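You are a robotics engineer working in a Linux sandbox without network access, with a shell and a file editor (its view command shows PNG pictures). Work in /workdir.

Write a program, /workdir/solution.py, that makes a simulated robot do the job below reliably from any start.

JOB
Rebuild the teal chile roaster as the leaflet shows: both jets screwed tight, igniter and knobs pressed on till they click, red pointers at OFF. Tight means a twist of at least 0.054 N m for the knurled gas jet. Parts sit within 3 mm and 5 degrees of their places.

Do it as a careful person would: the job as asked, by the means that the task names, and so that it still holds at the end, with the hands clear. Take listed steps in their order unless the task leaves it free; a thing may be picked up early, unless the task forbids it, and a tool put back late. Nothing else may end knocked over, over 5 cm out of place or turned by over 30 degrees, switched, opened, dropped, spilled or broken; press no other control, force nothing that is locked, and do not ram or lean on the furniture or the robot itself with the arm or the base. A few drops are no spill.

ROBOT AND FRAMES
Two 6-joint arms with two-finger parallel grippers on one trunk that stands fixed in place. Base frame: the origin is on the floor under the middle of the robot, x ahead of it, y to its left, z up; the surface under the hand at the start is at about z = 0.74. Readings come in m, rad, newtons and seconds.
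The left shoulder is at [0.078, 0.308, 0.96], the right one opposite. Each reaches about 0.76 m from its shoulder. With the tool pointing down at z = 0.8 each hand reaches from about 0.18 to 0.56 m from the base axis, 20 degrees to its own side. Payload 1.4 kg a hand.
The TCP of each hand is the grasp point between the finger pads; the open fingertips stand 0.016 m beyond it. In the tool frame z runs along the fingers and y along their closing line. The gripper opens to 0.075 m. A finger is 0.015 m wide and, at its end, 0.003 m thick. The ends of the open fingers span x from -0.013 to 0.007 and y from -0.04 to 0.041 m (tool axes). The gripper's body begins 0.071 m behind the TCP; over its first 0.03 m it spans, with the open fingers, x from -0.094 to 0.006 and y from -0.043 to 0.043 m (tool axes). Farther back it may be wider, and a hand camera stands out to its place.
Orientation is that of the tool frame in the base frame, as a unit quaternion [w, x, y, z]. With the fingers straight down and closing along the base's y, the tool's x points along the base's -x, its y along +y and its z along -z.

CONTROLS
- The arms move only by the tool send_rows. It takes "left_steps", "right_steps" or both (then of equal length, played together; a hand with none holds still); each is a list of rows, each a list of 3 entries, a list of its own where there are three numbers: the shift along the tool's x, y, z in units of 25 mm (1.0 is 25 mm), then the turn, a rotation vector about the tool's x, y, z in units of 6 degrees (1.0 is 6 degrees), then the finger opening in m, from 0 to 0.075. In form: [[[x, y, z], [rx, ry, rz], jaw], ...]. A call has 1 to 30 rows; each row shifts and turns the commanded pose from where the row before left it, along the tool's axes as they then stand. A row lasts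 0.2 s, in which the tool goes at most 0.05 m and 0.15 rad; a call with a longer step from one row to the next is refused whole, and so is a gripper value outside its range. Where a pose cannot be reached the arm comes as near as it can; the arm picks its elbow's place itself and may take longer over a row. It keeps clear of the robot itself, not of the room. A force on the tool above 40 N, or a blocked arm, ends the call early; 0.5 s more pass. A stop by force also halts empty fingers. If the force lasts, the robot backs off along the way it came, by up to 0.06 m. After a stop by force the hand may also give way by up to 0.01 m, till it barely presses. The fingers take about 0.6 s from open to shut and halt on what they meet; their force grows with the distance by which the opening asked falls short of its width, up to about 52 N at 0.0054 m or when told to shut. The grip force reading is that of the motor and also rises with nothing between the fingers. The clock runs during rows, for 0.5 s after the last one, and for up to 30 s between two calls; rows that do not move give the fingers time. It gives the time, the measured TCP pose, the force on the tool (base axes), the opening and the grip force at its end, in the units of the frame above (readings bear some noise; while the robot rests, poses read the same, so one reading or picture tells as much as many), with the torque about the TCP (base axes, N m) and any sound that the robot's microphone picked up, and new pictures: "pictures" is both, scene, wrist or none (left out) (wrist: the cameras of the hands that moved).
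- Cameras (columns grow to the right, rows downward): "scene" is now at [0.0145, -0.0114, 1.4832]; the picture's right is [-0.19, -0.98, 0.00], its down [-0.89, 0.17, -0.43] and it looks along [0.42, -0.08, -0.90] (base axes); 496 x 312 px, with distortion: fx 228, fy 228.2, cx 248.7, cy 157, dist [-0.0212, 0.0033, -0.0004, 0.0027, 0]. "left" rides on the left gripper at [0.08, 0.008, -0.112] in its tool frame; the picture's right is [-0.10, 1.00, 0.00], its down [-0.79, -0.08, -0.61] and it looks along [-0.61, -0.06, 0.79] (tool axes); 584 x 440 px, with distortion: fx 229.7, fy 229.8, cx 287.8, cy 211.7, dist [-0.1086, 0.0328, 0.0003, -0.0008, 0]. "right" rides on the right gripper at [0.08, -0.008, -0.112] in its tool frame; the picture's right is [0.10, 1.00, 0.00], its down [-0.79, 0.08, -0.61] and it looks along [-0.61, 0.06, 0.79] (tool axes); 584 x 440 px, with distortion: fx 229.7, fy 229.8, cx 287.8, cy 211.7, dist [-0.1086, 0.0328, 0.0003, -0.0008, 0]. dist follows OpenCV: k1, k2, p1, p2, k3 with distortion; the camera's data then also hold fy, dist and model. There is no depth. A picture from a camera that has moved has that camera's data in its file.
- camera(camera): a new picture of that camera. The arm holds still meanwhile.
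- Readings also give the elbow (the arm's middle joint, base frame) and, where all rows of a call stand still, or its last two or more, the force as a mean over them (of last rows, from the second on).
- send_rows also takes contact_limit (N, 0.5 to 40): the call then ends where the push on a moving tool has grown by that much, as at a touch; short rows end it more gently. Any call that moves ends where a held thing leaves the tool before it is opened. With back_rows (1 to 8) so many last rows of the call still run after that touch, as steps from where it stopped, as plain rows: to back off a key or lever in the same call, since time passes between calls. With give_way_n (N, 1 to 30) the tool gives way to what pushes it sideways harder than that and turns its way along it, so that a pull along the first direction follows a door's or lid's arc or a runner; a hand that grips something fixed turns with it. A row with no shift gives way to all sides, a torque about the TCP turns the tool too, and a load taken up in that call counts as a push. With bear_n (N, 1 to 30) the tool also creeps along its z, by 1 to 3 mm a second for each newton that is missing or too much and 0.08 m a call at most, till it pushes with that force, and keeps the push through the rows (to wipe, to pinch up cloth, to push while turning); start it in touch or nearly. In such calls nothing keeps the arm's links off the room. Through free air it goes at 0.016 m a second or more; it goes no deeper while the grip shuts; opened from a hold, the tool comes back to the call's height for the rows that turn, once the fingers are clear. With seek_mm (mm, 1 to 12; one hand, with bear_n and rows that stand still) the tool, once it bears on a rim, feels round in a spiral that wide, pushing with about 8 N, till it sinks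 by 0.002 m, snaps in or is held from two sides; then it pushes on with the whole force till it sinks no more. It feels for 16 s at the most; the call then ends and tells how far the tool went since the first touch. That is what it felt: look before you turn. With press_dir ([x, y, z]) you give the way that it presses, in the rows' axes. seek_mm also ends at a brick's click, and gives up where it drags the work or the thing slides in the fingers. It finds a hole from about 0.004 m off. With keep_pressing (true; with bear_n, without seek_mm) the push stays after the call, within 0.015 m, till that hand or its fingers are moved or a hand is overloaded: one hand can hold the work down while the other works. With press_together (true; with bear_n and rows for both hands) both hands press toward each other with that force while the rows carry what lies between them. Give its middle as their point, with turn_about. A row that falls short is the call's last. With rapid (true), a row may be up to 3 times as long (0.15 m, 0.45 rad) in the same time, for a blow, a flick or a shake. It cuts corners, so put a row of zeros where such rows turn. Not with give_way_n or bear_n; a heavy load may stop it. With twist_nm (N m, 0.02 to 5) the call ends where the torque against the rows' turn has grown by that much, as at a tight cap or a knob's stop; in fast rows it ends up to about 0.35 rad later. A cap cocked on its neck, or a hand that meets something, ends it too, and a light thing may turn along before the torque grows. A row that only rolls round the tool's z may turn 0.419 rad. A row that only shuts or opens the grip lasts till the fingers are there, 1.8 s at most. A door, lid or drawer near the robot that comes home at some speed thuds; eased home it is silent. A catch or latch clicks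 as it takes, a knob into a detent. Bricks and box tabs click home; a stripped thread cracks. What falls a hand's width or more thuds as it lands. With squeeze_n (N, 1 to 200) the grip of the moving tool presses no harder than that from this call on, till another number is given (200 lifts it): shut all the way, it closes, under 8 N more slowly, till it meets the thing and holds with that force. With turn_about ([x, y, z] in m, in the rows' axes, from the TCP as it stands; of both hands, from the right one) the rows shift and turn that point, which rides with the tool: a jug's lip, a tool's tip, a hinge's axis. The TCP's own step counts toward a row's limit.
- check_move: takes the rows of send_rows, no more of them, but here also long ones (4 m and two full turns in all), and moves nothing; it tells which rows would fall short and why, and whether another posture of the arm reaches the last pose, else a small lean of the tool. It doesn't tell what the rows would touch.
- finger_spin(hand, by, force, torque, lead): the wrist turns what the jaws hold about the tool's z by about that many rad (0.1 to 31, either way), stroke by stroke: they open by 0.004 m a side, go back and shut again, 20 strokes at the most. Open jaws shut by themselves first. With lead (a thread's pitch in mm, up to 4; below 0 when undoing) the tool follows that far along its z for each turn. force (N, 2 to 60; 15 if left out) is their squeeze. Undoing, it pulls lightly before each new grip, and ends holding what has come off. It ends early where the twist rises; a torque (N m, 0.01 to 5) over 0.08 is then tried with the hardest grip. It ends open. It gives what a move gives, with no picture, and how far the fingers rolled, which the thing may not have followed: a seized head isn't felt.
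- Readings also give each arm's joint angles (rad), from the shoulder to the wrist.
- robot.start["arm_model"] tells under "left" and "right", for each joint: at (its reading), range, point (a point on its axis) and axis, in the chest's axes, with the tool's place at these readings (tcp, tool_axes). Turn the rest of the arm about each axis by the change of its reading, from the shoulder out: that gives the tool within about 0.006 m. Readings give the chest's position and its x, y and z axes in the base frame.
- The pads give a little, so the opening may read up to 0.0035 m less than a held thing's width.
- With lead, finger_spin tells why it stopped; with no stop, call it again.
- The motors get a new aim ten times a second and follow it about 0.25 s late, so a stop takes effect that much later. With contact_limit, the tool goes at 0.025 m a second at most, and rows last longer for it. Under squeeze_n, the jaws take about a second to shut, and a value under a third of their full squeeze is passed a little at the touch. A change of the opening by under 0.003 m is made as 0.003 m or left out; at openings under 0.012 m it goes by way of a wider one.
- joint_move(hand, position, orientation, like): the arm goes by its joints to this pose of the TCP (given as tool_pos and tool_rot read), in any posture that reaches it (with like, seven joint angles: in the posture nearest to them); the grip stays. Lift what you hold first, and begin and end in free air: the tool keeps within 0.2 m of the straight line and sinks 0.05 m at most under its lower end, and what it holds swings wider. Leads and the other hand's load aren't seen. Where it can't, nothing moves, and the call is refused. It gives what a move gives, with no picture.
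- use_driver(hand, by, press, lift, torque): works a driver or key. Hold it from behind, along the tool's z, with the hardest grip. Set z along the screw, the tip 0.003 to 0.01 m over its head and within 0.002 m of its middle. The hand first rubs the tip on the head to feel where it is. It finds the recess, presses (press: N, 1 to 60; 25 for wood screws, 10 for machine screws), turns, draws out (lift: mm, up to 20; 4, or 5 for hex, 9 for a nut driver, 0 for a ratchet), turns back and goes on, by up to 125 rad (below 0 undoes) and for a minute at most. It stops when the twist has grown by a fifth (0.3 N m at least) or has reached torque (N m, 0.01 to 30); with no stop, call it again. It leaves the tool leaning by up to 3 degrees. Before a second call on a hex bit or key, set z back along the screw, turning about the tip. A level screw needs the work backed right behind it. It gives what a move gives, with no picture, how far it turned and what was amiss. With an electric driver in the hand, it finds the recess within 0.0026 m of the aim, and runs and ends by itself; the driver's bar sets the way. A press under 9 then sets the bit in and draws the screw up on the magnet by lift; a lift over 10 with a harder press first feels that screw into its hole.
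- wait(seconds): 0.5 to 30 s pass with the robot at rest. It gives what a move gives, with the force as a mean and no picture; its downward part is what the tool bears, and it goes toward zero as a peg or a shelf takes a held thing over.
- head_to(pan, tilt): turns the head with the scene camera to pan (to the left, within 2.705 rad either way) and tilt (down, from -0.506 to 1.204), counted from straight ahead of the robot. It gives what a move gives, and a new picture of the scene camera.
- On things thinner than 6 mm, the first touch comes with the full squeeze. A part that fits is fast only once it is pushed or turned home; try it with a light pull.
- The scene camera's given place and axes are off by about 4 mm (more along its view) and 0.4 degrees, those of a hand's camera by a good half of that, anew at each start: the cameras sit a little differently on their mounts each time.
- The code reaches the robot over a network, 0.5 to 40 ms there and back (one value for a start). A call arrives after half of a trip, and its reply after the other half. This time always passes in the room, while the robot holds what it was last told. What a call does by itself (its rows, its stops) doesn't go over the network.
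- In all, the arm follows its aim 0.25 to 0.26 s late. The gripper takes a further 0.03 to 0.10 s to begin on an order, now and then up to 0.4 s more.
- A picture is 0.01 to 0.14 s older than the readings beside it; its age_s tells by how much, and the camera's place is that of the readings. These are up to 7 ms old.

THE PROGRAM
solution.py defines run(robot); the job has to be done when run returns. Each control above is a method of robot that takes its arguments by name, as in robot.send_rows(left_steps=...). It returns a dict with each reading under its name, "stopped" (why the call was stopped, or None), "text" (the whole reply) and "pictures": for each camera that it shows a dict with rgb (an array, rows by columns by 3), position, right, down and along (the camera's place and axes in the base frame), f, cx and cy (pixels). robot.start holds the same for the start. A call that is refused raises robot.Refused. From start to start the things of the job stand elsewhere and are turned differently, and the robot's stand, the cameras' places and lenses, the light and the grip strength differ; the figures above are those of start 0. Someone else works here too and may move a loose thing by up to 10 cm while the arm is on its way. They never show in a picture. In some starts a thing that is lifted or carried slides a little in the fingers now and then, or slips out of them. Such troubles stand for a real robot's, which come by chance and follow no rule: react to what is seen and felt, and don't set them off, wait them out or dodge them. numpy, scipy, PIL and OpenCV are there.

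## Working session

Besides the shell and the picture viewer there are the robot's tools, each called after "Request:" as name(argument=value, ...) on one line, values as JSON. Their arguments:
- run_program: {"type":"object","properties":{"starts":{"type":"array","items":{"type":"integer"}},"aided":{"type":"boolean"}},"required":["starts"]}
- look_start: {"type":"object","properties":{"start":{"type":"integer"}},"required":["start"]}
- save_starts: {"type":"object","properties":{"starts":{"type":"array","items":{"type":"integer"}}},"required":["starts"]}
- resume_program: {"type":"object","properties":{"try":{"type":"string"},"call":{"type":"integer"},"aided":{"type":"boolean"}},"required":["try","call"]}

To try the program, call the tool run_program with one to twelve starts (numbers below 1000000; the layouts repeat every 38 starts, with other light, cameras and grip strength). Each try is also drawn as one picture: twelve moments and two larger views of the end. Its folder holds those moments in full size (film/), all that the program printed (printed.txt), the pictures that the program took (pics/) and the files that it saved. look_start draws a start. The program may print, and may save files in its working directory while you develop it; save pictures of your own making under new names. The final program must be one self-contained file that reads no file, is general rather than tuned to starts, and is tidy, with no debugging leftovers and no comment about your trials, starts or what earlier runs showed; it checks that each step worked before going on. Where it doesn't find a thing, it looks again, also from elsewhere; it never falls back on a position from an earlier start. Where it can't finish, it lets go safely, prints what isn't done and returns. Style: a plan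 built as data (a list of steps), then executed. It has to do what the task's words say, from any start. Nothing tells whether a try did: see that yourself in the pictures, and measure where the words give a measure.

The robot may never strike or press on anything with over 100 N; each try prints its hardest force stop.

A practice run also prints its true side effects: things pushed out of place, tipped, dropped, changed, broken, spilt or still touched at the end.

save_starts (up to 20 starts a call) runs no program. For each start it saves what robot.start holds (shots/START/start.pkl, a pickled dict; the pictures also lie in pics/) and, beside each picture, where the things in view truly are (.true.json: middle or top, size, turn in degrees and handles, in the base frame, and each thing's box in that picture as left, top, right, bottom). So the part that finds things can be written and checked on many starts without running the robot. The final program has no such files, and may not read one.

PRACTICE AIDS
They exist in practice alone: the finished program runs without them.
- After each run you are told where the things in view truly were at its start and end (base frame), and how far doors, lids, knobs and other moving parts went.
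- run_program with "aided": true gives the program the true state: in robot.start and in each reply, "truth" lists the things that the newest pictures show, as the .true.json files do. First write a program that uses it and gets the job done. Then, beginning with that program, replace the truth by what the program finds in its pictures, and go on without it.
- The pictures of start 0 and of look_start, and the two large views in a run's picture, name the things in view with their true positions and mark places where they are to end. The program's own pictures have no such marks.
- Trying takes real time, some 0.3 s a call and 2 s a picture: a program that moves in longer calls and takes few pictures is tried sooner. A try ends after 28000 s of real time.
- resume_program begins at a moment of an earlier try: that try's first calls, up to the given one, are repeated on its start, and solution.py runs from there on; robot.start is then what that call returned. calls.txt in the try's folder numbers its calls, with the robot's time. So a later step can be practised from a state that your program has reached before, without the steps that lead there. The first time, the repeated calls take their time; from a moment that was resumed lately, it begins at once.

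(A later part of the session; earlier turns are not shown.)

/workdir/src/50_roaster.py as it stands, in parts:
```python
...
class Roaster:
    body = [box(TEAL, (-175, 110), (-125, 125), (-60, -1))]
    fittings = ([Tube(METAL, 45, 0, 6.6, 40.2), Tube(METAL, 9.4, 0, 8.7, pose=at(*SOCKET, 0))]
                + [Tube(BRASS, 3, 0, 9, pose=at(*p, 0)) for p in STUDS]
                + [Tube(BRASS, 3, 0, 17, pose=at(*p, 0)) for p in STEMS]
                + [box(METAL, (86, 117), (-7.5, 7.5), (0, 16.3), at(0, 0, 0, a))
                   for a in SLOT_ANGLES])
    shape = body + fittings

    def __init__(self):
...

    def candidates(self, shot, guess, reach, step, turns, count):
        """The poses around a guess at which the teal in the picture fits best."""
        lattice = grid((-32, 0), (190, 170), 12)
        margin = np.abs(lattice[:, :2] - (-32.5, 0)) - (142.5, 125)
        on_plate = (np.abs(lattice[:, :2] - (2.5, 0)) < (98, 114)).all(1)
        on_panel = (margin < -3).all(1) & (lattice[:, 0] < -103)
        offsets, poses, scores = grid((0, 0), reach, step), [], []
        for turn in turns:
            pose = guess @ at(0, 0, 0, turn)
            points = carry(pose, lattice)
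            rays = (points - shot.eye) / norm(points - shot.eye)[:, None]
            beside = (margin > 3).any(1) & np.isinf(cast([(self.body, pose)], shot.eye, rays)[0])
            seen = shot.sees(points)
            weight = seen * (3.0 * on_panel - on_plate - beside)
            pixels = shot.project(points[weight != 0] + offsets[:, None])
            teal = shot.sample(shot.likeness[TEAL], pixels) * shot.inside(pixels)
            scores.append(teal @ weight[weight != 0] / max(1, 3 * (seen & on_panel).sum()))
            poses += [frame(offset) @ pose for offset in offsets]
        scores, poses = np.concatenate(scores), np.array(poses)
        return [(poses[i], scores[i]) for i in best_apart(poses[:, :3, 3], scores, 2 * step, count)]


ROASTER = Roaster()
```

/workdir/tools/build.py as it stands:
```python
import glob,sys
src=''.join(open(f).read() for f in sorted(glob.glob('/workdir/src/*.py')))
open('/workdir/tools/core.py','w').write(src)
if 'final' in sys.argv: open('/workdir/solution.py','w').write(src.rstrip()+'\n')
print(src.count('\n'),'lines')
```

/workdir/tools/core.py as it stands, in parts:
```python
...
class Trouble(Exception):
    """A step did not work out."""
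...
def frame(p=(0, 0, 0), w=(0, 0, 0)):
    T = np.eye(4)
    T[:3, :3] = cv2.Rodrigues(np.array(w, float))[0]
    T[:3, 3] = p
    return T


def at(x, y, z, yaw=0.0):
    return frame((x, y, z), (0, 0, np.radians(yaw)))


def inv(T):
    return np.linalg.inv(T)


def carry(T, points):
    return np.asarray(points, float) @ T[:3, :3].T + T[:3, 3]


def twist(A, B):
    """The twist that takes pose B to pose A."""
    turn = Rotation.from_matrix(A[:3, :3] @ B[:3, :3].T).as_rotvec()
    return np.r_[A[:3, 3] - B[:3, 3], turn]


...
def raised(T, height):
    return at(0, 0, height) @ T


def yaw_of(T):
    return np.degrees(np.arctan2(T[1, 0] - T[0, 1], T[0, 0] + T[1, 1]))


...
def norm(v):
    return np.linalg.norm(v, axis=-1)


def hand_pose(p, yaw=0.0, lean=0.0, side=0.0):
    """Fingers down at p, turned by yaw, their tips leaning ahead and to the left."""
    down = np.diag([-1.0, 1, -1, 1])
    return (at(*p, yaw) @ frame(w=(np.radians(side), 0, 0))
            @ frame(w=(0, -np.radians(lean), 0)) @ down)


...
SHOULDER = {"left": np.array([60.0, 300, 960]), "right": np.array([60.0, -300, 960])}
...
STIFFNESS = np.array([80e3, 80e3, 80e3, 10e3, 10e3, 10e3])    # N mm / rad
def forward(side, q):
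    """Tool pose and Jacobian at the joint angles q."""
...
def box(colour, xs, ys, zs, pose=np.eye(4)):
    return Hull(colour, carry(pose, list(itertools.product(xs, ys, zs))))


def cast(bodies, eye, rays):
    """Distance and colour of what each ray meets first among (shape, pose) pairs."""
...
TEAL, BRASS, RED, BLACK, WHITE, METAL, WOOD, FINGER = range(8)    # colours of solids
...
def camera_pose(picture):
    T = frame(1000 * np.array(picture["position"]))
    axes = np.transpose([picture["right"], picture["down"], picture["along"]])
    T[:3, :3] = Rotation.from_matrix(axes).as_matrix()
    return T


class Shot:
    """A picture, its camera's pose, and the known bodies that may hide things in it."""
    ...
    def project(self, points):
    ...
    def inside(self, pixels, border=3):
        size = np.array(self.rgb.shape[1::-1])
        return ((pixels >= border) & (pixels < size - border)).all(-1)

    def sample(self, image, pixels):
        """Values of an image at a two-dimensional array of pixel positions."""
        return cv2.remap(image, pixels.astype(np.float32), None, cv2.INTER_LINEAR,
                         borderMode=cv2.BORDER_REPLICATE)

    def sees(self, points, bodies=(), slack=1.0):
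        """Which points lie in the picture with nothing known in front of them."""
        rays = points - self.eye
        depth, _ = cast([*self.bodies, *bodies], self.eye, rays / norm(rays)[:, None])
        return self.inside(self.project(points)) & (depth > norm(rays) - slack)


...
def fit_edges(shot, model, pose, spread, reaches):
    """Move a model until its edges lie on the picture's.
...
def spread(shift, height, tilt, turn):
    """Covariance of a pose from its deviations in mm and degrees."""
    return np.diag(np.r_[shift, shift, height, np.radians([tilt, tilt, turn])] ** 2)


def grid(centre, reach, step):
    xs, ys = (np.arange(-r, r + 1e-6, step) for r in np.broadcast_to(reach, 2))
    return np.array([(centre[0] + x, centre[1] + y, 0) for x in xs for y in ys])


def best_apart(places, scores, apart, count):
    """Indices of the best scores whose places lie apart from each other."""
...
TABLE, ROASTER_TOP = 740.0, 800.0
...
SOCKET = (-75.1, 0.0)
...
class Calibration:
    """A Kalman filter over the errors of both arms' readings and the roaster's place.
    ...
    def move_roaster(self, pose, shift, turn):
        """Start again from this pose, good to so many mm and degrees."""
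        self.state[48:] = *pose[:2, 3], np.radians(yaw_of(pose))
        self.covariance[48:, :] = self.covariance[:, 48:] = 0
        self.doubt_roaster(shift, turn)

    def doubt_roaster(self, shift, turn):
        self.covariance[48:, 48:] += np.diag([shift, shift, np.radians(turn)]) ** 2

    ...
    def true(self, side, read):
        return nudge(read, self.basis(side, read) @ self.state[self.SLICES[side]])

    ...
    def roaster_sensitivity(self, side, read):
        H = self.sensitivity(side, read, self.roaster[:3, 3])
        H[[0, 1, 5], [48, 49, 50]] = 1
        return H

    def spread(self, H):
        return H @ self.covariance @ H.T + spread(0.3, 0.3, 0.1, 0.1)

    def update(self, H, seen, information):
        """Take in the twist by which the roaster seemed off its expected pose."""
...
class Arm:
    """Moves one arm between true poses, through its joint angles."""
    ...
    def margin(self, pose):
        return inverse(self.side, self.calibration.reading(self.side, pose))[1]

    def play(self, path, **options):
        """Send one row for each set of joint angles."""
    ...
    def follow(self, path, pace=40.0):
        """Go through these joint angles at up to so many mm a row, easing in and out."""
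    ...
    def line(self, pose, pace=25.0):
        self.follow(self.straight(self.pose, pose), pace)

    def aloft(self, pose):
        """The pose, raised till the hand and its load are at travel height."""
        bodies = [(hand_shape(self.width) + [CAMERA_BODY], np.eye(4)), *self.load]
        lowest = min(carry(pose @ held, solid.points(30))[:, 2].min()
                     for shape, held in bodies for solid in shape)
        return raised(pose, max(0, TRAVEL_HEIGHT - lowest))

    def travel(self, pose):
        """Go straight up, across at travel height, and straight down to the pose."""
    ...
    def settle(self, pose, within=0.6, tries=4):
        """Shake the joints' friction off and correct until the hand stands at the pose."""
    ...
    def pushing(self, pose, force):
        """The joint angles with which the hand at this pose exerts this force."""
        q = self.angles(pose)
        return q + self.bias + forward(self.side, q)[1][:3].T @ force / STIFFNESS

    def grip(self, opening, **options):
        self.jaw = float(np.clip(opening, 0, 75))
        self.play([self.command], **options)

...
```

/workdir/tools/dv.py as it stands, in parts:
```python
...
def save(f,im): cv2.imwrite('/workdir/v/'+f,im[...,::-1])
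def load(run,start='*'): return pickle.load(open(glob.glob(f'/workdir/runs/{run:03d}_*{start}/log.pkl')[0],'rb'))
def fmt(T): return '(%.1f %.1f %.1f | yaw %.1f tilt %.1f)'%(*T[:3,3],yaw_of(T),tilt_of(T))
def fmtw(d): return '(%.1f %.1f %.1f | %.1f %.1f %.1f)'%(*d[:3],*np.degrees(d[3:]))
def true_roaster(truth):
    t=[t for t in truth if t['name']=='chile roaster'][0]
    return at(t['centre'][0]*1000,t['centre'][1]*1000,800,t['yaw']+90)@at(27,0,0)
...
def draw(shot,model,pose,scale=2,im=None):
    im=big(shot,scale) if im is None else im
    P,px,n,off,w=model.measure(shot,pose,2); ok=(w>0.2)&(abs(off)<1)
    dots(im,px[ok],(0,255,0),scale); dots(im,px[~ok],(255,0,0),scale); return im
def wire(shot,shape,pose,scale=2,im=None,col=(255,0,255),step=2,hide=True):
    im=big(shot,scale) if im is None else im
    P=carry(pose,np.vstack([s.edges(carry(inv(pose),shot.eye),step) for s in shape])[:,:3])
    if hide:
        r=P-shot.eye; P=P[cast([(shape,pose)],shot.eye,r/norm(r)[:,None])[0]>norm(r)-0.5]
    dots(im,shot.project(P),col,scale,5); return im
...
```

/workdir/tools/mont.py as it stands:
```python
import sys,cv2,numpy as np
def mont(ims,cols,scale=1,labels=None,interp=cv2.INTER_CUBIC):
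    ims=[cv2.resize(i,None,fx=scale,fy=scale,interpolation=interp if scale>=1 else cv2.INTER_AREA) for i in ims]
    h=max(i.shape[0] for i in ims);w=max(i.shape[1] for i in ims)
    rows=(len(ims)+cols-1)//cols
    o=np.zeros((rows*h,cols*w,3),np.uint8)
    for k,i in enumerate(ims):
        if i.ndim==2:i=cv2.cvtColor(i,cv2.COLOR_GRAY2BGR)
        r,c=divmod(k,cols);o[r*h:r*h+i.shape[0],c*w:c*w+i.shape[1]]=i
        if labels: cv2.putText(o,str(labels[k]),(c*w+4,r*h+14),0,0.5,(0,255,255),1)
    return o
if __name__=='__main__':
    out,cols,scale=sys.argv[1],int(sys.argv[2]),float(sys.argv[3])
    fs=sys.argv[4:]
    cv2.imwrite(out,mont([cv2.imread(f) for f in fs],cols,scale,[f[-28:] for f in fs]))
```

```bash
cd /workdir/src; python - <<'E'
s=open('50_roaster.py').read()
a=s.index('    def candidates'); b=s.index('ROASTER = Roaster()')
s=s[:a]+'''    def candidates(self, shot, guess, reach, step, turns, count):
        """The poses around a guess at which the teal in the picture fits best."""
        offsets, poses, scores = grid((0, 0), reach, step), [], []
        for turn in turns:
            pose = guess @ at(0, 0, 0, turn)
            points = carry(pose, grid((-32, 0), (216, 180), 12))
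            points = points[shot.sees(points)]
            rays = (points - shot.eye) / norm(points - shot.eye)[:, None]
            depth, colour = cast([(self.body, pose)], shot.eye, rays)
            points[colour >= 0] = (shot.eye + rays * depth[:, None])[colour >= 0]
            pixels = shot.project(points + offsets[:, None])
            teal = shot.sample(shot.likeness[TEAL], pixels) * shot.inside(pixels)
            scores.append(teal @ np.where(colour == TEAL, 1.0, -0.7) / max(1, (colour == TEAL).sum()))
            poses += [frame(offset) @ pose for offset in offsets]
        scores, poses = np.concatenate(scores), np.array(poses)
        return poses[best_apart(poses[:, :3, 3], scores, 2 * step, count)]


'''+s[b:]
s=s.replace('''    body = [box(TEAL, (-175, 110), (-125, 125), (-60, -1))]''','''    body = [box(TEAL, (-175, 110), (-125, 125), (-54, -1)),
            box(METAL, (-99, 104), (-118, 118), (-2, -0.7))]''')
open('50_roaster.py','w').write(s)
E
cd ../tools; python build.py; cat > /tmp/a.py <<'E'
import sys; sys.path.insert(0,'/workdir/tools')
from dv import *
import json
for s in range(38):
    st=pickle.load(open(f'/workdir/shots/{s}/start.pkl','rb'))
    tr=json.load(open(glob.glob(f'/workdir/shots/{s}/pics/*scene.true.json')[0]))
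    tr=tr if isinstance(tr,list) else tr[[k for k in tr if isinstance(tr[k],list)][0]]
    pic=st['pictures']['scene']; shot=Shot(pic,camera_pose(pic)); t0=time.time(); o=[]
    for yaw in(0,180):
        c=ROASTER.candidates(shot,at(570,0,800,yaw),(150,220),12,(-5,5),1)
        c=ROASTER.candidates(shot,c[0],16,4,range(-9,10,3),1)
        f=fit_edges(shot,ROASTER,c[0],spread(10,2,0.5,5),(4,3,2,2)); o.append((f.score,c[0],f))
    o.sort(key=lambda x:-x[0]); _,c,f=o[0]
    print(s,fmtw(twist(c,true_roaster(tr))),fmtw(twist(f.pose,true_roaster(tr))),round(f.score,2),round(o[1][0],2),round(time.time()-t0,1))
E
python /tmp/a.py 2>&1 | grep -v Warn | awk 'NR%3==0 || /^(9|23|33) /'
```

```text
681 lines
2 (0.0 8.0 0.0 | 0.0 0.0 1.0) (1.8 5.5 -2.3 | 0.2 0.3 0.5) 0.66 0.19 0.5
5 (-7.0 3.5 0.0 | 0.0 0.0 1.0) (-1.1 1.5 -1.4 | -0.1 0.2 -0.0) 0.63 0.21 0.5
8 (10.0 2.0 0.0 | 0.0 0.0 2.0) (4.2 -1.1 -1.7 | 0.1 0.2 0.9) 0.64 0.21 0.6
9 (3.0 1.5 0.0 | 0.0 0.0 -1.0) (6.0 3.5 -1.7 | -0.1 0.2 -0.1) 0.65 0.23 0.5
11 (-7.0 0.1 0.0 | 0.0 0.0 -0.0) (-5.1 3.3 -2.5 | 0.2 0.4 0.8) 0.6 0.19 0.5
14 (-10.0 0.5 0.0 | 0.0 0.0 -1.0) (-7.0 1.3 -2.3 | -0.1 0.2 -0.4) 0.66 0.19 0.5
17 (0.0 6.0 0.0 | 0.0 0.0 1.0) (6.4 7.1 -1.9 | -0.2 -0.0 0.2) 0.73 0.24 0.6
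20 (-10.0 -12.0 0.0 | 0.0 0.0 -1.0) (-4.6 -10.8 -1.0 | 0.1 0.2 0.6) 0.54 0.2 0.6
23 (13.0 6.1 0.0 | 0.0 0.0 0.0) (14.9 6.5 -2.0 | 0.1 -0.2 0.4) 0.74 0.21 0.5
26 (2.0 0.1 0.0 | 0.0 0.0 -0.0) (6.9 -1.1 -0.7 | -0.2 -0.1 -0.6) 0.68 0.19 0.5
29 (-13.0 -2.5 0.0 | 0.0 0.0 0.0) (-7.7 -3.8 -1.9 | -0.1 0.1 -0.6) 0.61 0.18 0.5
32 (-8.0 14.0 0.0 | 0.0 0.0 -1.0) (-4.4 16.8 -0.7 | 0.1 0.1 0.8) 0.58 0.17 0.5
33 (-8.0 -0.5 0.0 | 0.0 0.0 1.0) (-4.5 -1.9 -2.3 | -0.0 0.8 -0.6) 0.64 0.15 0.5
35 (1.0 5.0 0.0 | 0.0 0.0 1.0) (7.1 1.3 -1.4 | 0.2 0.1 -0.0) 0.67 0.2 0.5
```

```bash
cd /workdir; cat > /tmp/a.py <<'E'
import sys; sys.path.insert(0,'/workdir/tools')
from dv import *
import json
names=set()
for s in range(38):
    T=[]
    for f in glob.glob(f'/workdir/shots/{s}/pics/*.true.json'):
        tr=json.load(open(f)); tr=tr if isinstance(tr,list) else tr[[k for k in tr if isinstance(tr[k],list)][0]]
        for t in tr:
            if not any(t['name']==u['name'] and t['centre']==u['centre'] for u in T): T.append(t)
    R=true_roaster(T); x,y=R[:2,3]; o=f'{s:2d} R({x:.0f},{y:.0f},{yaw_of(R):.0f})'
    ab={'burner body':'B','large flame ring':'LR','large flame cover':'LC','small flame ring':'sr','small flame cover':'sc','gas knob':'k','spark igniter':'I','roasting screen':'S','knurled gas jet':'j'}
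    for n,a in ab.items():
        for t in [t for t in T if t['name']==n][:1 if a=='j' else 2]:
            c=np.array(t['centre'])*1000
            o+=f" {a}({c[0]:.0f},{c[1]-y:.0f}"+(f",y{t['yaw']:.0f}" if a in 'BkIS' else '')+(f",t{t['tilt']}" if t['tilt'] else '')+')'
    names|={t['name'] for t in T}
    print(o)
print(names)
E
python /tmp/a.py
```

```text
 0 R(617,-53,-1) B(678,239,y2) LR(697,370) LC(548,368) sr(569,201) sc(402,282) k(450,200,y2,t14) k(479,256,y-170) I(495,-232,y-90) S(670,-309,y-88) j(472,-182)
 1 R(637,1,0) B(763,206,y-91,t7) LR(718,359) LC(548,364) sr(600,180) sc(401,354) k(524,189,y-151) k(495,258,y-125) I(443,-265,y89,t90) S(672,-301,y-90) j(472,-186)
 2 R(600,0,0) B(647,221,y-90) LR(647,367) LC(498,365) sr(530,183) sc(530,255) k(445,187,y-65) k(397,273,y-73,t12) I(450,-225,y-89) S(622,-300,y-90) j(427,-175)
 3 R(593,-110,0) B(647,231,y-90) LR(679,374) LC(498,375) sr(530,193) sc(504,266) k(431,188,y70) k(353,305,y69) I(392,-235,y-126,t90) S(622,-290,y-90) j(424,-181)
 4 R(587,-14,1) B(647,235,y-90) LR(709,371) LC(498,379) sr(356,323) sc(520,260) k(415,201,y160) k(381,264,y9) I(445,-221,y-90) S(624,-292,y-91) j(422,-171)
 5 R(651,-4,1) B(723,242,y-92) LR(697,371) LC(548,369) sr(389,278) sc(615,215) k(495,191,y-65) k(495,263,y-125) I(495,-231,y-90) S(668,-306,y-90) j(472,-181)
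 6 R(585,-7,-2) B(720,219,y164,t6) LR(647,374) LC(498,372) sr(385,394) sc(489,266) k(521,205,y7) k(382,288,y124) S(622,-293,y-90) j(418,-185)
 7 R(638,60,1) B(697,211,y-90) LR(697,357) LC(499,375) sr(580,173) sc(580,245) k(432,189,y-8) k(440,264,y50,t8) I(505,-231,y-93) S(672,-310,y-90) j(484,-180)
 8 R(650,50,0) B(731,214,y-109) LR(697,367) LC(548,365) sr(580,183) sc(580,255) k(495,187,y-65) k(445,252,y-25,t12) I(495,-235,y-90) S(672,-300,y-90) j(472,-185)
 9 R(485,-2,179) B(647,223,y-90) LR(647,369) LC(498,367) sr(530,185) sc(530,257) k(445,189,y-65) k(445,261,y-125) I(389,-237,y137,t90) S(620,-320,y-94) j(422,-183)
10 R(584,-10,3) B(685,231,y107) LR(647,377) LC(498,375) sr(556,185) sc(530,265) k(425,188,y12) k(396,268,y-39,t12) I(500,-237,y75,t90) S(622,-290,y-90) j(422,-175)
11 R(595,-12,2) B(647,233,y-90) LR(630,361) LC(454,383) sr(530,195) sc(546,257) k(469,186,y-133) k(477,272,y-178) I(389,-217,y139,t90) S(626,-389,y89) j(422,-173)
12 R(600,-50,0) B(714,230,y-4,t7) LR(647,367) LC(498,365) sr(530,183) sc(530,255) k(400,178,y127,t15) k(445,259,y-125) I(497,-243,y75,t90) S(623,-284,y-90) j(422,-185)
13 R(590,-3,2) B(654,222,y-89) LR(651,368) LC(503,363) sr(536,234) sc(341,363) k(403,183,y-167,t11) k(452,256,y-124) I(392,-224,y-115,t90) S(622,-297,y-90) j(423,-189)
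14 R(574,-0,-1) B(647,221,y-90) LR(689,362) LC(498,365) sr(380,174) sc(530,263) k(462,177,y-161) k(402,294,y91,t16) I(445,-235,y-90) S(622,-316,y-89) j(422,-185)
15 R(572,-16,-2) B(647,237,y-90) LR(686,381) LC(498,381) sr(543,270) sc(373,334) k(416,212,y139) k(471,283,y-11) I(445,-219,y-90) S(621,-290,y-88) j(422,-169)
16 R(582,4,2) B(702,214,y-177) LR(647,363) LC(498,361) sr(550,232) sc(363,285) k(492,174,y-86) k(445,255,y-125) I(446,-230,y-88) S(622,-304,y-90) j(421,-180)
17 R(600,50,0) B(714,205,y-100,t7) LR(696,353) LC(498,365) sr(510,181) sc(530,255) k(382,195,y-53) k(339,300,y-158) I(390,-272,y-113,t90) S(624,-315,y-86) j(422,-185)
18 R(600,-100,0) B(656,212,y-19) LR(719,358,t5) LC(470,360) sr(530,183) sc(526,244) k(445,187,y-65) k(379,241,y-61) I(389,-218,y-141,t90) S(622,-300,y-90) j(422,-174)
19 R(637,57,3) B(697,214,y-90) LR(713,356) LC(548,358) sr(580,176) sc(580,248) k(477,174,y60) k(466,257,y-25) I(501,-232,y-89) S(672,-307,y-90) j(477,-183)
20 R(650,60,0) B(709,208,y-90) LR(755,350) LC(559,351) sr(592,170) sc(529,243) k(507,173,y-65) k(410,336,y-2) I(440,-234,y-99,t90) S(672,-310,y-90) j(472,-195)
21 R(593,-68,0) B(647,239,y-90) LR(647,385) LC(498,383) sr(530,201) sc(351,379) k(398,204,y79,t13) k(395,271,y-110,t11) S(616,-287,y-90) j(422,-167)
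22 R(616,-52,2) B(734,226,y-98) LR(697,369) LC(464,380) sr(433,255) sc(587,309) k(478,192,y-28) k(599,240,y9) I(495,-233,y-90) S(672,-298,y-90) j(472,-183)
23 R(583,-106,178) B(699,218,y-90) LR(699,364) LC(550,362) sr(582,180) sc(556,242) k(468,212,y-135) k(389,289,y137) I(435,-265,y143,t90) S(672,-294,y-90) j(469,-193)
24 R(581,-100,3) B(647,221,y-90) LR(647,367) LC(498,365) sr(342,359) sc(530,255) k(485,178,y-69) k(445,259,y-125) I(400,-207,y-110,t90) S(623,-298,y-91) j(429,-179)
25 R(566,95,2) B(707,231,y176) LR(680,364) LC(401,377,t8) sr(536,232) sc(519,401) k(414,197,y117) k(445,264,y-125) I(390,-219,y-92,t90) S(617,-295,y-90) j(422,-180)
26 R(650,104,2) B(697,217,y-90) LR(697,363) LC(548,361) sr(580,179) sc(580,251) k(448,181,y67,t13) k(404,287,y-112) I(441,-263,y-105,t90) S(669,-305,y-89) j(472,-189)
27 R(568,44,-6) B(647,227,y-90) LR(647,373) LC(498,371) sc(530,261) k(445,193,y-65) k(445,265,y-125) I(504,-209,y-133,t90) S(622,-294,y-90) j(422,-179)
28 R(570,-6,-2) B(719,230,y166,t6) LR(647,373) LC(498,371) sr(536,271) sc(377,363) k(494,186,y-156) k(417,262,y-79) I(447,-228,y-92) S(619,-300,y-91) j(426,-177)
29 R(597,-2,1) B(647,223,y-90) LR(647,369) LC(498,367) sr(530,185) sc(343,347) k(445,189,y-65) k(483,256,y62) I(497,-227,y-88,t90) S(622,-298,y-90) j(422,-183)
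30 R(596,-1,-1) B(647,222,y-90) LR(647,368) LC(498,366) sr(530,184) sc(530,256) k(445,188,y-65) k(347,297,y75) I(445,-234,y-90) S(623,-299,y-90) j(422,-184)
31 R(600,0,0) B(647,221,y-90) LR(647,367) LC(498,365) sr(378,204) sc(530,255) k(445,187,y-65) k(445,259,y-125) I(398,-252,y-104,t90) S(622,-300,y-90) j(432,-187)
32 R(600,50,0) B(657,215,y25) LR(700,373) LC(498,365) sr(391,345,t10) sc(515,238) k(390,204,y118) k(353,271,y-77) I(497,-249,y-96,t90) S(622,-300,y-90) j(422,-185)
33 R(488,13,-179) B(647,208,y-90) LR(698,353) LC(538,354) sr(530,170) sc(530,242) k(445,174,y-65) k(435,258,y-92) I(500,-243,y133,t90) S(622,-313,y-90) j(419,-211)
34 R(621,-51,2) B(697,222,y-90) LR(697,368) LC(548,366) sr(571,187) sc(580,256) k(445,228,y-74,t11) k(424,305,y22) S(672,-299,y-90) j(472,-184)
35 R(635,-57,0) B(766,227,y-144,t7) LR(697,374) LC(548,372) sr(598,185) sc(392,293) k(495,194,y-65) k(523,273,y-34) S(661,-306,y-90) j(472,-178)
36 R(577,1,0) B(660,213,y-89) LR(657,359) LC(508,355) sr(355,308) sc(542,245) k(473,182,y-30) k(382,217,y-29) S(622,-301,y-90) j(422,-186)
37 R(600,0,0) B(681,211,y71) LR(647,367) LC(498,365) sr(360,324) sc(530,255) k(386,177,y165) k(445,259,y-125) I(447,-231,y-90) S(624,-288,y-90) j(424,-181)
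{'burner body', 'crank washer', 'large flame cover', 'chile roaster', 'pan support', 'spark igniter', 'parts stand', 'small flame ring', 'large flame ring', 'knurled gas jet', 'mill spindle', 'gas knob', 'roasting screen', 'small flame cover'}
```

```bash
cd /workdir/src; cat > 80_bench.py <<'E'
# --------------------------------------------------------------- the bench

class Bench:
    """Both arms, and what is known about the things on the table."""

    def __init__(self, robot):
        self.robot = robot
        self.calibration = Calibration()
        self.arms = [Arm(robot, side, self.calibration) for side in ("left", "right")]
        self.fitted = []       # (part, pose on the roaster)

    @property
    def roaster(self):
        return self.calibration.roaster

    def park(self, arm):
        sign = np.sign(SHOULDER[arm.side][1])
        pose = hand_pose((250, 450 * sign, 960), 40 * sign, 10)
        if norm(arm.pose[:3, 3] - pose[:3, 3]) > 60:
            arm.travel(pose)

    def use(self, arm):
        """Get the other arm out of this one's way."""
        self.park(self.arms[arm is self.arms[0]])
        return arm

    def viewpoint(self, arm, point, distance, turns=range(-90, 91, 15)):
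        """A pose from which the hand camera looks down on a point, clear of the fingers."""
        ray = np.array([-0.27, 0, 0.96])
        heading = np.degrees(np.arctan2(*(point - SHOULDER[arm.side])[1::-1]))
        options = []
        for turn, lean, back in itertools.product(turns, range(0, 61, 4), (0, 30, 60, 120)):
            pose = hand_pose((0, 0, 0), heading, lean) @ at(0, 0, 0, -turn)
            sight = pose[:3, :3] @ ray
            pose[:3, 3] = point - (distance + back) * sight - pose[:3, :3] @ arm.mount[:3, 3]
            cost = np.degrees(np.arccos(-sight[2])) + 0.2 * abs(turn) + 0.2 * back
            options.append((cost, pose))
        for _, pose in sorted(options, key=lambda option: option[0]):
            if arm.aloft(pose)[2, 3] < pose[2, 3] + 45 and arm.margin(pose) > 0.05:
                return pose
        raise Trouble("no view of the place can be reached")

    def look(self, arm, point, distance, **options):
        self.use(arm).travel(self.viewpoint(arm, point, distance, **options))
        arm.play([arm.command])
        return self.shoot(arm)

    def shoot(self, arm):
        return arm.shoot([(part.shape, self.roaster @ pose) for part, pose in self.fitted])

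    def sight_roaster(self, arm, shot):
        """Correct the calibration by the roaster in this picture, and the shot with it."""
        calibration, hand = self.calibration, arm.pose
        calibration.doubt_roaster(0.2, 0.05)
        H = calibration.roaster_sensitivity(arm.side, arm.read)
        doubt = calibration.spread(H)
        fit = fit_edges(shot, ROASTER, self.roaster, 4 * doubt, (5, 3, 2, 2))
        if fit.score < 0.55:
            starts = ROASTER.candidates(shot, self.roaster, 50, 5, (-6, -3, 0, 3, 6), 5)
            loose = 4 * doubt + spread(10, 1, 0.2, 3)
            fit = max([fit] + [fit_edges(shot, ROASTER, start, loose, (10, 8, 6, 4, 3, 2, 2))
                               for start in starts], key=lambda fit: fit.score)
        seen = twist(fit.pose, self.roaster)
        note("roaster", shot, ROASTER, fit, seen)
        if fit.score < 0.4 or fit.count < 60:
            return False
        if seen @ inv(doubt) @ seen > 30:
            calibration.doubt_roaster(norm(seen[:2]), abs(np.degrees(seen[5])))
        calibration.update(H, seen, fit.information / 4)
        correction = arm.pose @ inv(hand)
        shot.pose = correction @ shot.pose
        own = 1 + len(arm.load)
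        shot.bodies[:own] = [(shape, correction @ pose) for shape, pose in shot.bodies[:own]]
        return True

    def survey_roaster(self, arm):
        for distance, turns in ((240, range(-90, 91, 15)), (300, (-60, 60)), (200, (-30, 30))):
            shot = self.look(arm, carry(self.roaster, (-30, 0, 0)), distance, turns=turns)
            if self.sight_roaster(arm, shot):
                return shot
        raise Trouble("the roaster can't be made out")

    def find_roaster(self):
        for arm in self.arms:
            self.park(arm)
        for pan, tilt in ((0, 0.95), (0.3, 0.8), (-0.3, 0.8)):
            picture = self.robot.head_to(pan=pan, tilt=tilt)["pictures"]["scene"]
            shot, fits = Shot(picture, camera_pose(picture)), []
            for yaw in (0, 180):
                guess = at(540, 0, ROASTER_TOP, yaw)
                guess = ROASTER.candidates(shot, guess, (200, 260), 12, (-5, 5), 1)[0]
                guess = ROASTER.candidates(shot, guess, 16, 4, range(-15, 16, 3), 1)[0]
                fits.append(fit_edges(shot, ROASTER, guess, spread(10, 2, 0.5, 5), (4, 3, 2, 2)))
            fit = max(fits, key=lambda fit: fit.score)
            if fit.score > 0.35:
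                return self.calibration.move_roaster(fit.pose, 8, 1)
        raise Trouble("the roaster isn't in sight")


E
cat > 05_dev.py <<'E'
def note(*a):
    pass


E
cd ../tools; python build.py
cat >> dv.py <<'E'

class Rec:
    """records calls, keeps truth, numbers calls"""
    def __init__(s,robot): s._r=robot; s.start=robot.start; s.log=[('start',{},robot.start)]; s.n=0; s.truth=list(robot.start.get('truth') or []); s.t=0; s.notes=[]
    def __getstate__(s): return dict(start=s.start,n=s.n,truth=s.truth,t=s.t)
    def __setstate__(s,d): s.__dict__.update(d); s.log=[]; s.notes=[]
    def __getattr__(s,name):
        if name.startswith('_'): raise AttributeError(name)
        if name=='Refused': return s._r.Refused
        def f(**k):
            r=getattr(s._r,name)(**k); s.n+=1; s.log.append((name,k,r)); s.t=r.get('time_s',s.t)
            if r.get('truth'): s.truth=r['truth']
            extra=' | '.join(l for l in r['text'].split('\n') if l.strip() and not l.startswith(('left_','right_','chest','time_s','head pan','left joints','right joints')))
            if extra and name not in('camera','head_to') or r.get('stopped'): print(f'   #{s.n} t{s.t:.0f} {name}: {extra[:400]}')
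            return r
        return f
REC=[None]
def say(*a): print(f'#{REC[0].n} t{REC[0].t:.0f}',*a,flush=True)
def _note(tag,*a):
    rec=REC[0]
    if len(a)>=3 and isinstance(a[2],Fit):
        shot,model,fit=a[:3]; say(tag,fmt(fit.pose),'score %.2f n %d'%(fit.score,fit.count),*[fmtw(x) if isinstance(x,np.ndarray) and x.shape==(6,) else x for x in a[3:]])
        keep(tag,shot,fit.pose)
    else: say(tag,*[fmt(x) if isinstance(x,np.ndarray) and x.shape==(4,4) else fmtw(x) if isinstance(x,np.ndarray) and x.shape==(6,) else '%.2f'%x if isinstance(x,float) else x for x in a])
def keep(tag,shot,pose=None,**k):
    rec=REC[0]
    rec.notes.append(dict(tag=tag,n=rec.n,pic=dict(rgb=shot.rgb,f=shot.focal[0],fy=shot.focal[1],cx=shot.centre[0],cy=shot.centre[1],dist=shot.dist),cam=shot.pose.copy(),bodies=list(shot.bodies),pose=pose,truth=rec.truth,**k))
core.note=_note
def reshot(n): return Shot(n['pic'],n['cam'],n['bodies'])
def notes(run,start='*'): return pickle.load(open(glob.glob(f'/workdir/runs/{run:03d}_*{start}/notes.pkl')[0],'rb'))
def begin(robot,state=None):
    if state:
        b=pickle.load(open(glob.glob('/workdir/runs/'+state)[0],'rb')); b.robot._r=robot; REC[0]=b.robot; return b
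    REC[0]=Rec(robot); return Bench(REC[0])
def mark(b,tag=''):
    pickle.dump(b,open(f'state{REC[0].n}.pkl','wb')); say('== checkpoint',tag)
def end():
    rec=REC[0]; pickle.dump(rec.notes,open('notes.pkl','wb'))
    pickle.dump([(n,k,{a:b for a,b in r.items() if a!='pictures'}) for n,k,r in rec.log],open('log.pkl','wb'))
def things(name): return [t for t in REC[0].truth if t['name']==name]
def show(arm,tag,T=None):
    r=arm.reply; h=arm.side; J=forward(h,arm.q)[1]; W=np.linalg.solve(J.T,STIFFNESS*(arm.command-arm.bias-arm.q))
    say(tag,h,fmt(arm.pose),'' if T is None else 'err '+fmtw(twist(arm.pose,T)),'F',np.array(r.get(h+'_mean force',r[h+'_wrist_force'])),'Fk',W[:3],'Tz',r[h+'_torque'][2],'w %.1f'%arm.width,'g',r[h+'_grip_force'])
E
cd ..; cat > solution.py <<'E'
import sys; sys.path.insert(0,'/workdir/tools')
from dv import *
def run(robot):
    b=begin(robot); L,R=b.arms
    try:
        b.find_roaster(); TR=true_roaster(REC[0].truth); say('scene',fmtw(twist(b.roaster,TR)))
        b.calibration.move_roaster(TR,0.3,0.2)
        for arm in(L,R):
            for turns in((0,),(-70,),(70,)):
                b.sight_roaster(arm,b.look(arm,carry(b.roaster,(-30,0,0)),220,turns=turns))
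        mark(b,'calibrated')
        sock=carry(b.roaster,(*SOCKET,2))
        for lean in range(0,60,3):
            G=hand_pose(sock,45,lean)@at(0,0,-14)
            if R.margin(G)>0.05 and R.margin(raised(G,20))>0.03: break
        say('lean',lean); R.jaw=40
        R.travel(raised(G,25)); R.settle(raised(G,25),1,2); b.sight_roaster(R,b.shoot(R))
        R.line(G); R.settle(G,1,1); show(R,'at',G); R.grip(0); show(R,'gripped',G)
        start=R.pose; goal=frame((350-b.roaster[0,3],0,0))@start; force=5
        for k in range(30):
            left=goal[:3,3]-R.pose[:3,3]; d=norm(left[:2])
            if d<8 or left[0]>0: break
            u=np.r_[left[:2]/d,0]; T=goal.copy(); T[:3,3]-=u*max(0,d-30)
            R.follow([R.pushing(T,u*force)],12); show(R,'pull',T)
            W=np.linalg.solve(forward('right',R.q)[1].T,STIFFNESS*(R.command-R.bias-R.q)); force=min(25,W[:3]@u)
        moved=R.pose[:3,3]-start[:3,3]
        R.follow([R.q+R.bias],20); show(R,'relaxed'); R.grip(40); show(R,'open')
        b.calibration.move_roaster(frame(moved)@b.roaster,6,3)
        R.line(raised(R.pose,40)); b.survey_roaster(R); TR=true_roaster(REC[0].truth); say('after',fmtw(twist(b.roaster,TR)),fmt(TR))
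        for arm in(L,R):
            for turns in((-70,),(70,)):
                b.sight_roaster(arm,b.look(arm,carry(b.roaster,(-30,0,0)),200,turns=turns))
        say('after',fmtw(twist(b.roaster,TR)))
        b.calibration.move_roaster(TR,0.3,0.2); b.survey_roaster(R)
        mark(b,'pulled')
        for name in('knurled gas jet','spark igniter','pan support','roasting screen'):
            b.park(R); REC[0].head_to(pan=-0.2,tilt=0.95); t=things(name)[0]
            for turns in((0,),(-75,),(75,)):
                keep(name,b.look(R,np.array(t['centre'])*1000,160 if 'screen' not in name else 260,turns=turns))
        R.travel(hand_pose((330,-60,950),90)); L.travel(hand_pose((300,170,950),-80,65)); keep('hand',b.shoot(L),R.pose)
        R.travel(hand_pose((330,-60,950),0)); keep('hand',b.shoot(L),R.pose); R.grip(0); keep('hand',b.shoot(L),R.pose)
        R.travel(hand_pose((330,-60,950),90)); keep('hand',b.shoot(L),R.pose)
    finally: end()
E
```

```text
784 lines
```

Request:
run_program(starts=[2], aided=true)

```text
start 2: the program crashed; ended at 107 s after 48 calls; force stops 0; side effects: none; picture: runs/011_start2/film.png
truly, at the start (base frame, m): chile roaster middle [0.573, 0.0, 0.779], turned -90.0 degrees; burner body middle [0.647, 0.221, 0.767], turned -90.0 degrees; large flame ring middle [0.647, 0.367, 0.753], turned -90.0 degrees; large flame cover middle [0.498, 0.365, 0.752], turned -90.0 degrees; small flame ring middle [0.53, 0.183, 0.753], turned -90.0 degrees; small flame cover middle [0.53, 0.255, 0.753], turned -90.0 degrees; pan support middle [0.47, -0.274, 0.784], turned -179.0 degrees; pan support middle [0.471, -0.314, 0.784], turned -179.0 degrees; pan support middle [0.472, -0.354, 0.784], turned -179.0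 degrees; pan support middle [0.472, -0.394, 0.784], turned -179.0 degrees; roasting screen middle [0.622, -0.3, 0.758], turned -90.0 degrees; knurled gas jet middle [0.427, -0.175, 0.77], turned -89.0 degrees; knurled gas jet middle [0.473, -0.174, 0.77], turned -89.0 degrees; spark igniter middle [0.45, -0.225, 0.769], turned -89.0 degrees; gas knob middle [0.445, 0.187, 0.76], turned -65.0 degrees; gas knob middle [0.397, 0.273, 0.758], turned -73.0 degrees
truly, at the end (base frame, m): chile roaster middle [0.573, 0.0, 0.779], turned -90.0 degrees; burner body middle [0.647, 0.221, 0.767], turned -90.0 degrees; large flame ring middle [0.647, 0.367, 0.753], turned -90.0 degrees; large flame cover middle [0.498, 0.365, 0.752], turned -90.0 degrees; small flame ring middle [0.53, 0.183, 0.753], turned -90.0 degrees; small flame cover middle [0.53, 0.255, 0.753], turned -90.0 degrees; pan support middle [0.47, -0.274, 0.784], turned -179.0 degrees; pan support middle [0.471, -0.314, 0.784], turned -179.0 degrees; pan support middle [0.472, -0.354, 0.784], turned -179.0 degrees; pan support middle [0.472, -0.394, 0.784], turned -179.0 degrees; roasting screen middle [0.622, -0.3, 0.758], turned -90.0 degrees; knurled gas jet middle [0.427, -0.175, 0.77], turned -89.0 degrees; knurled gas jet middle [0.473, -0.174, 0.77], turned -89.0 degrees; spark igniter middle [0.45, -0.225, 0.769], turned -89.0 degrees; gas knob middle [0.445, 0.187, 0.76], turned -65.0 degrees; gas knob middle [0.397, 0.273, 0.758], turned -73.0 degrees
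2
#26 t47 gripped right (529.1 1.7 823.3 | yaw 43.5 tilt 23.2) err (7.6 5.2 8.2 | 1.3 -1.8 -0.0) F [-3.9 -2.4  0.4] Fk [-20.3 -12.5  -3.9] Tz -0.04 w 0.0 g 42.9
#27 t50 pull right (483.6 4.2 820.2 | yaw 54.6 tilt 21.2) err (-15.5 2.4 -3.1 | -0.1 2.8 0.7) F [-7.1 -4.6  1.1] Fk [10.6  8.4  1.9] Tz -0.04 w 0.0 g 43.0
#28 t53 pull right (521.3 4.3 850.1 | yaw 16.3 tilt 36.8) err (67.7 0.5 26.8 | 3.1 -14.6 -3.4) F [ 2.6  2.1 -0.1] Fk [6.9 4.9 3.1] Tz 0.01 w 0.0 g 42.9
#29 t55 pull right (537.3 4.7 843.7 | yaw 22.0 tilt 32.9) err (46.0 0.7 20.4 | 2.3 -10.6 -2.2) F [ 4.5  3.  -0.5] Fk [21.7 13.7  4.5] Tz -0.05 w 0.0 g 42.8
#30 t58 pull right (642.6 -10.0 909.8 | yaw 0.3 tilt 53.4) err (135.4 -14.4 86.5 | 5.9 -31.7 -8.4) F [-2.6 -1.6 -1.3] Fk [14.1  7.4  3.8] Tz 0.03 w 0.0 g 43.0
#31 t61 pull right (647.6 -50.0 869.0 | yaw 4.5 tilt 42.0) err (35.0 -41.0 45.7 | 2.1 -21.0 -4.1) F [-8.7 -3.5  1.2] Fk [107.9  49.   26. ] Tz -0.1 w 0.0 g 43.0
#34 t76 pull right (653.0 -438.1 1282.0 | yaw -51.1 tilt 51.0) err (35.1 -392.2 458.7 | -2.0 -122.9 -79.8) F [ 9.6  2.6 -0.8] Fk [185.8  20.7  70. ] Tz -0.04 w 0.0 g 43.3
#36 t88 pull right (165.3 -780.5 1227.9 | yaw -152.1 tilt 88.1) err (-468.3 -365.3 404.6 | 79.4 56.7 142.0) F [ 0.  -2.4  3.8] Fk [708.7 239.9  88.8] Tz -0.02 w 0.0 g 43.2
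#37 t89 relaxed right (167.0 -781.2 1224.5 | yaw -154.2 tilt 88.3)  F [ 1.9 -0.2  0.2] Fk [-39.  -11.5  -5.2] Tz 0.0 w 0.0 g 43.3
#38 t90 open right (170.5 -786.0 1214.7 | yaw -156.3 tilt 88.2)  F [ 2.3 -1.3  0.1] Fk [-132.8  -41.7  -13.6] Tz -0.02 w 40.0 g 0.1
#42 t98 roaster (234.9 -782.1 800.3 | yaw -1.4 tilt 0.0) score 0.01 n 378 (-1.3 -0.0 0.3 | 0.0 -0.0 -1.4)
#45 t102 roaster (166.7 -795.6 800.7 | yaw -5.7 tilt 0.2) score 0.03 n 413 (-69.6 -13.6 0.7 | -0.2 0.0 -5.6)
#48 t107 roaster (191.9 -801.2 800.1 | yaw -3.6 tilt 0.0) score 0.02 n 294 (-44.4 -19.1 0.1 | 0.0 -0.0 -3.5)
Traceback (most recent call last):
  File "solution.py", line 29, in run
    R.line(raised(R.pose,40)); b.survey_roaster(R); TR=true_roaster(REC[0].truth); say('after',fmtw(twist(b.roaster,TR)),fmt(TR))
                               ~~~~~~~~~~~~~~~~^^^
  File "/workdir/tools/core.py", line 766, in survey_roaster
    raise Trouble("the roaster can't be made out")
core.Trouble: the roaster can't be made out
```

```bash
cd /workdir; head -16 runs/011_start2/printed.txt; cat > /tmp/a.py <<'E'
import sys; sys.path.insert(0,'/workdir/tools')
from dv import *
N=notes(11); ims=[]
for n in N[:7]:
    s=reshot(n); im=draw(s,ROASTER,n['pose'],1)
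    wire(s,*s.bodies[0],1,im,step=4)
    ims.append(im)
save('a.png',mont(ims,3))
E
python /tmp/a.py
```

```text
#1 t1 scene (2.7 5.6 0.0 | 0.0 0.0 0.4)
#4 t7 roaster (592.1 4.9 793.1 | yaw -0.4 tilt 2.6) score 0.81 n 363 (-7.9 4.9 -6.9 | -0.5 2.6 -0.4)
#7 t12 roaster (602.3 -2.6 800.6 | yaw -0.6 tilt 1.7) score 0.77 n 367 (2.3 -2.6 0.6 | -1.7 -0.4 -0.6)
#10 t18 roaster (600.2 -0.3 799.6 | yaw 0.3 tilt 0.6) score 0.83 n 369 (0.2 -0.3 -0.4 | 0.1 0.6 0.3)
#14 t27 roaster (603.1 1.2 792.9 | yaw 3.5 tilt 2.5) score 0.78 n 375 (3.1 1.2 -7.1 | -2.2 1.3 3.6)
#17 t31 roaster (597.0 -7.0 797.5 | yaw -0.6 tilt 1.9) score 0.82 n 370 (-3.1 -7.0 -2.5 | -1.5 1.0 -0.6)
#20 t37 roaster (599.8 1.2 801.0 | yaw 0.5 tilt 0.5) score 0.81 n 362 (-0.4 1.2 1.0 | -0.0 0.5 0.5)
#20 t37 == checkpoint calibrated
#20 t37 lean 21
#23 t43 roaster (600.4 1.8 801.1 | yaw 0.1 tilt 0.2) score 0.74 n 353 (0.2 1.8 1.1 | 0.1 0.1 0.0)
#25 t46 at right (523.1 -2.3 821.3 | yaw 44.7 tilt 21.5) err (1.6 1.2 6.2 | 0.3 -0.4 -0.0) F [-1.  -1.6  0. ] Fk [-6.2 -3.9 -1.5] Tz 0.03 w 40.0 g 0.2
#26 t47 gripped right (529.1 1.7 823.3 | yaw 43.5 tilt 23.2) err (7.6 5.2 8.2 | 1.3 -1.8 -0.0) F [-3.9 -2.4  0.4] Fk [-20.3 -12.5  -3.9] Tz -0.04 w 0.0 g 42.9
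#27 t50 pull right (483.6 4.2 820.2 | yaw 54.6 tilt 21.2) err (-15.5 2.4 -3.1 | -0.1 2.8 0.7) F [-7.1 -4.6  1.1] Fk [10.6  8.4  1.9] Tz -0.04 w 0.0 g 43.0
#28 t53 pull right (521.3 4.3 850.1 | yaw 16.3 tilt 36.8) err (67.7 0.5 26.8 | 3.1 -14.6 -3.4) F [ 2.6  2.1 -0.1] Fk [6.9 4.9 3.1] Tz 0.01 w 0.0 g 42.9
#29 t55 pull right (537.3 4.7 843.7 | yaw 22.0 tilt 32.9) err (46.0 0.7 20.4 | 2.3 -10.6 -2.2) F [ 4.5  3.  -0.5] Fk [21.7 13.7  4.5] Tz -0.05 w 0.0 g 42.8
#30 t58 pull right (642.6 -10.0 909.8 | yaw 0.3 tilt 53.4) err (135.4 -14.4 86.5 | 5.9 -31.7 -8.4) F [-2.6 -1.6 -1.3] Fk [14.1  7.4  3.8] Tz 0.03 w 0.0 g 43.0
```

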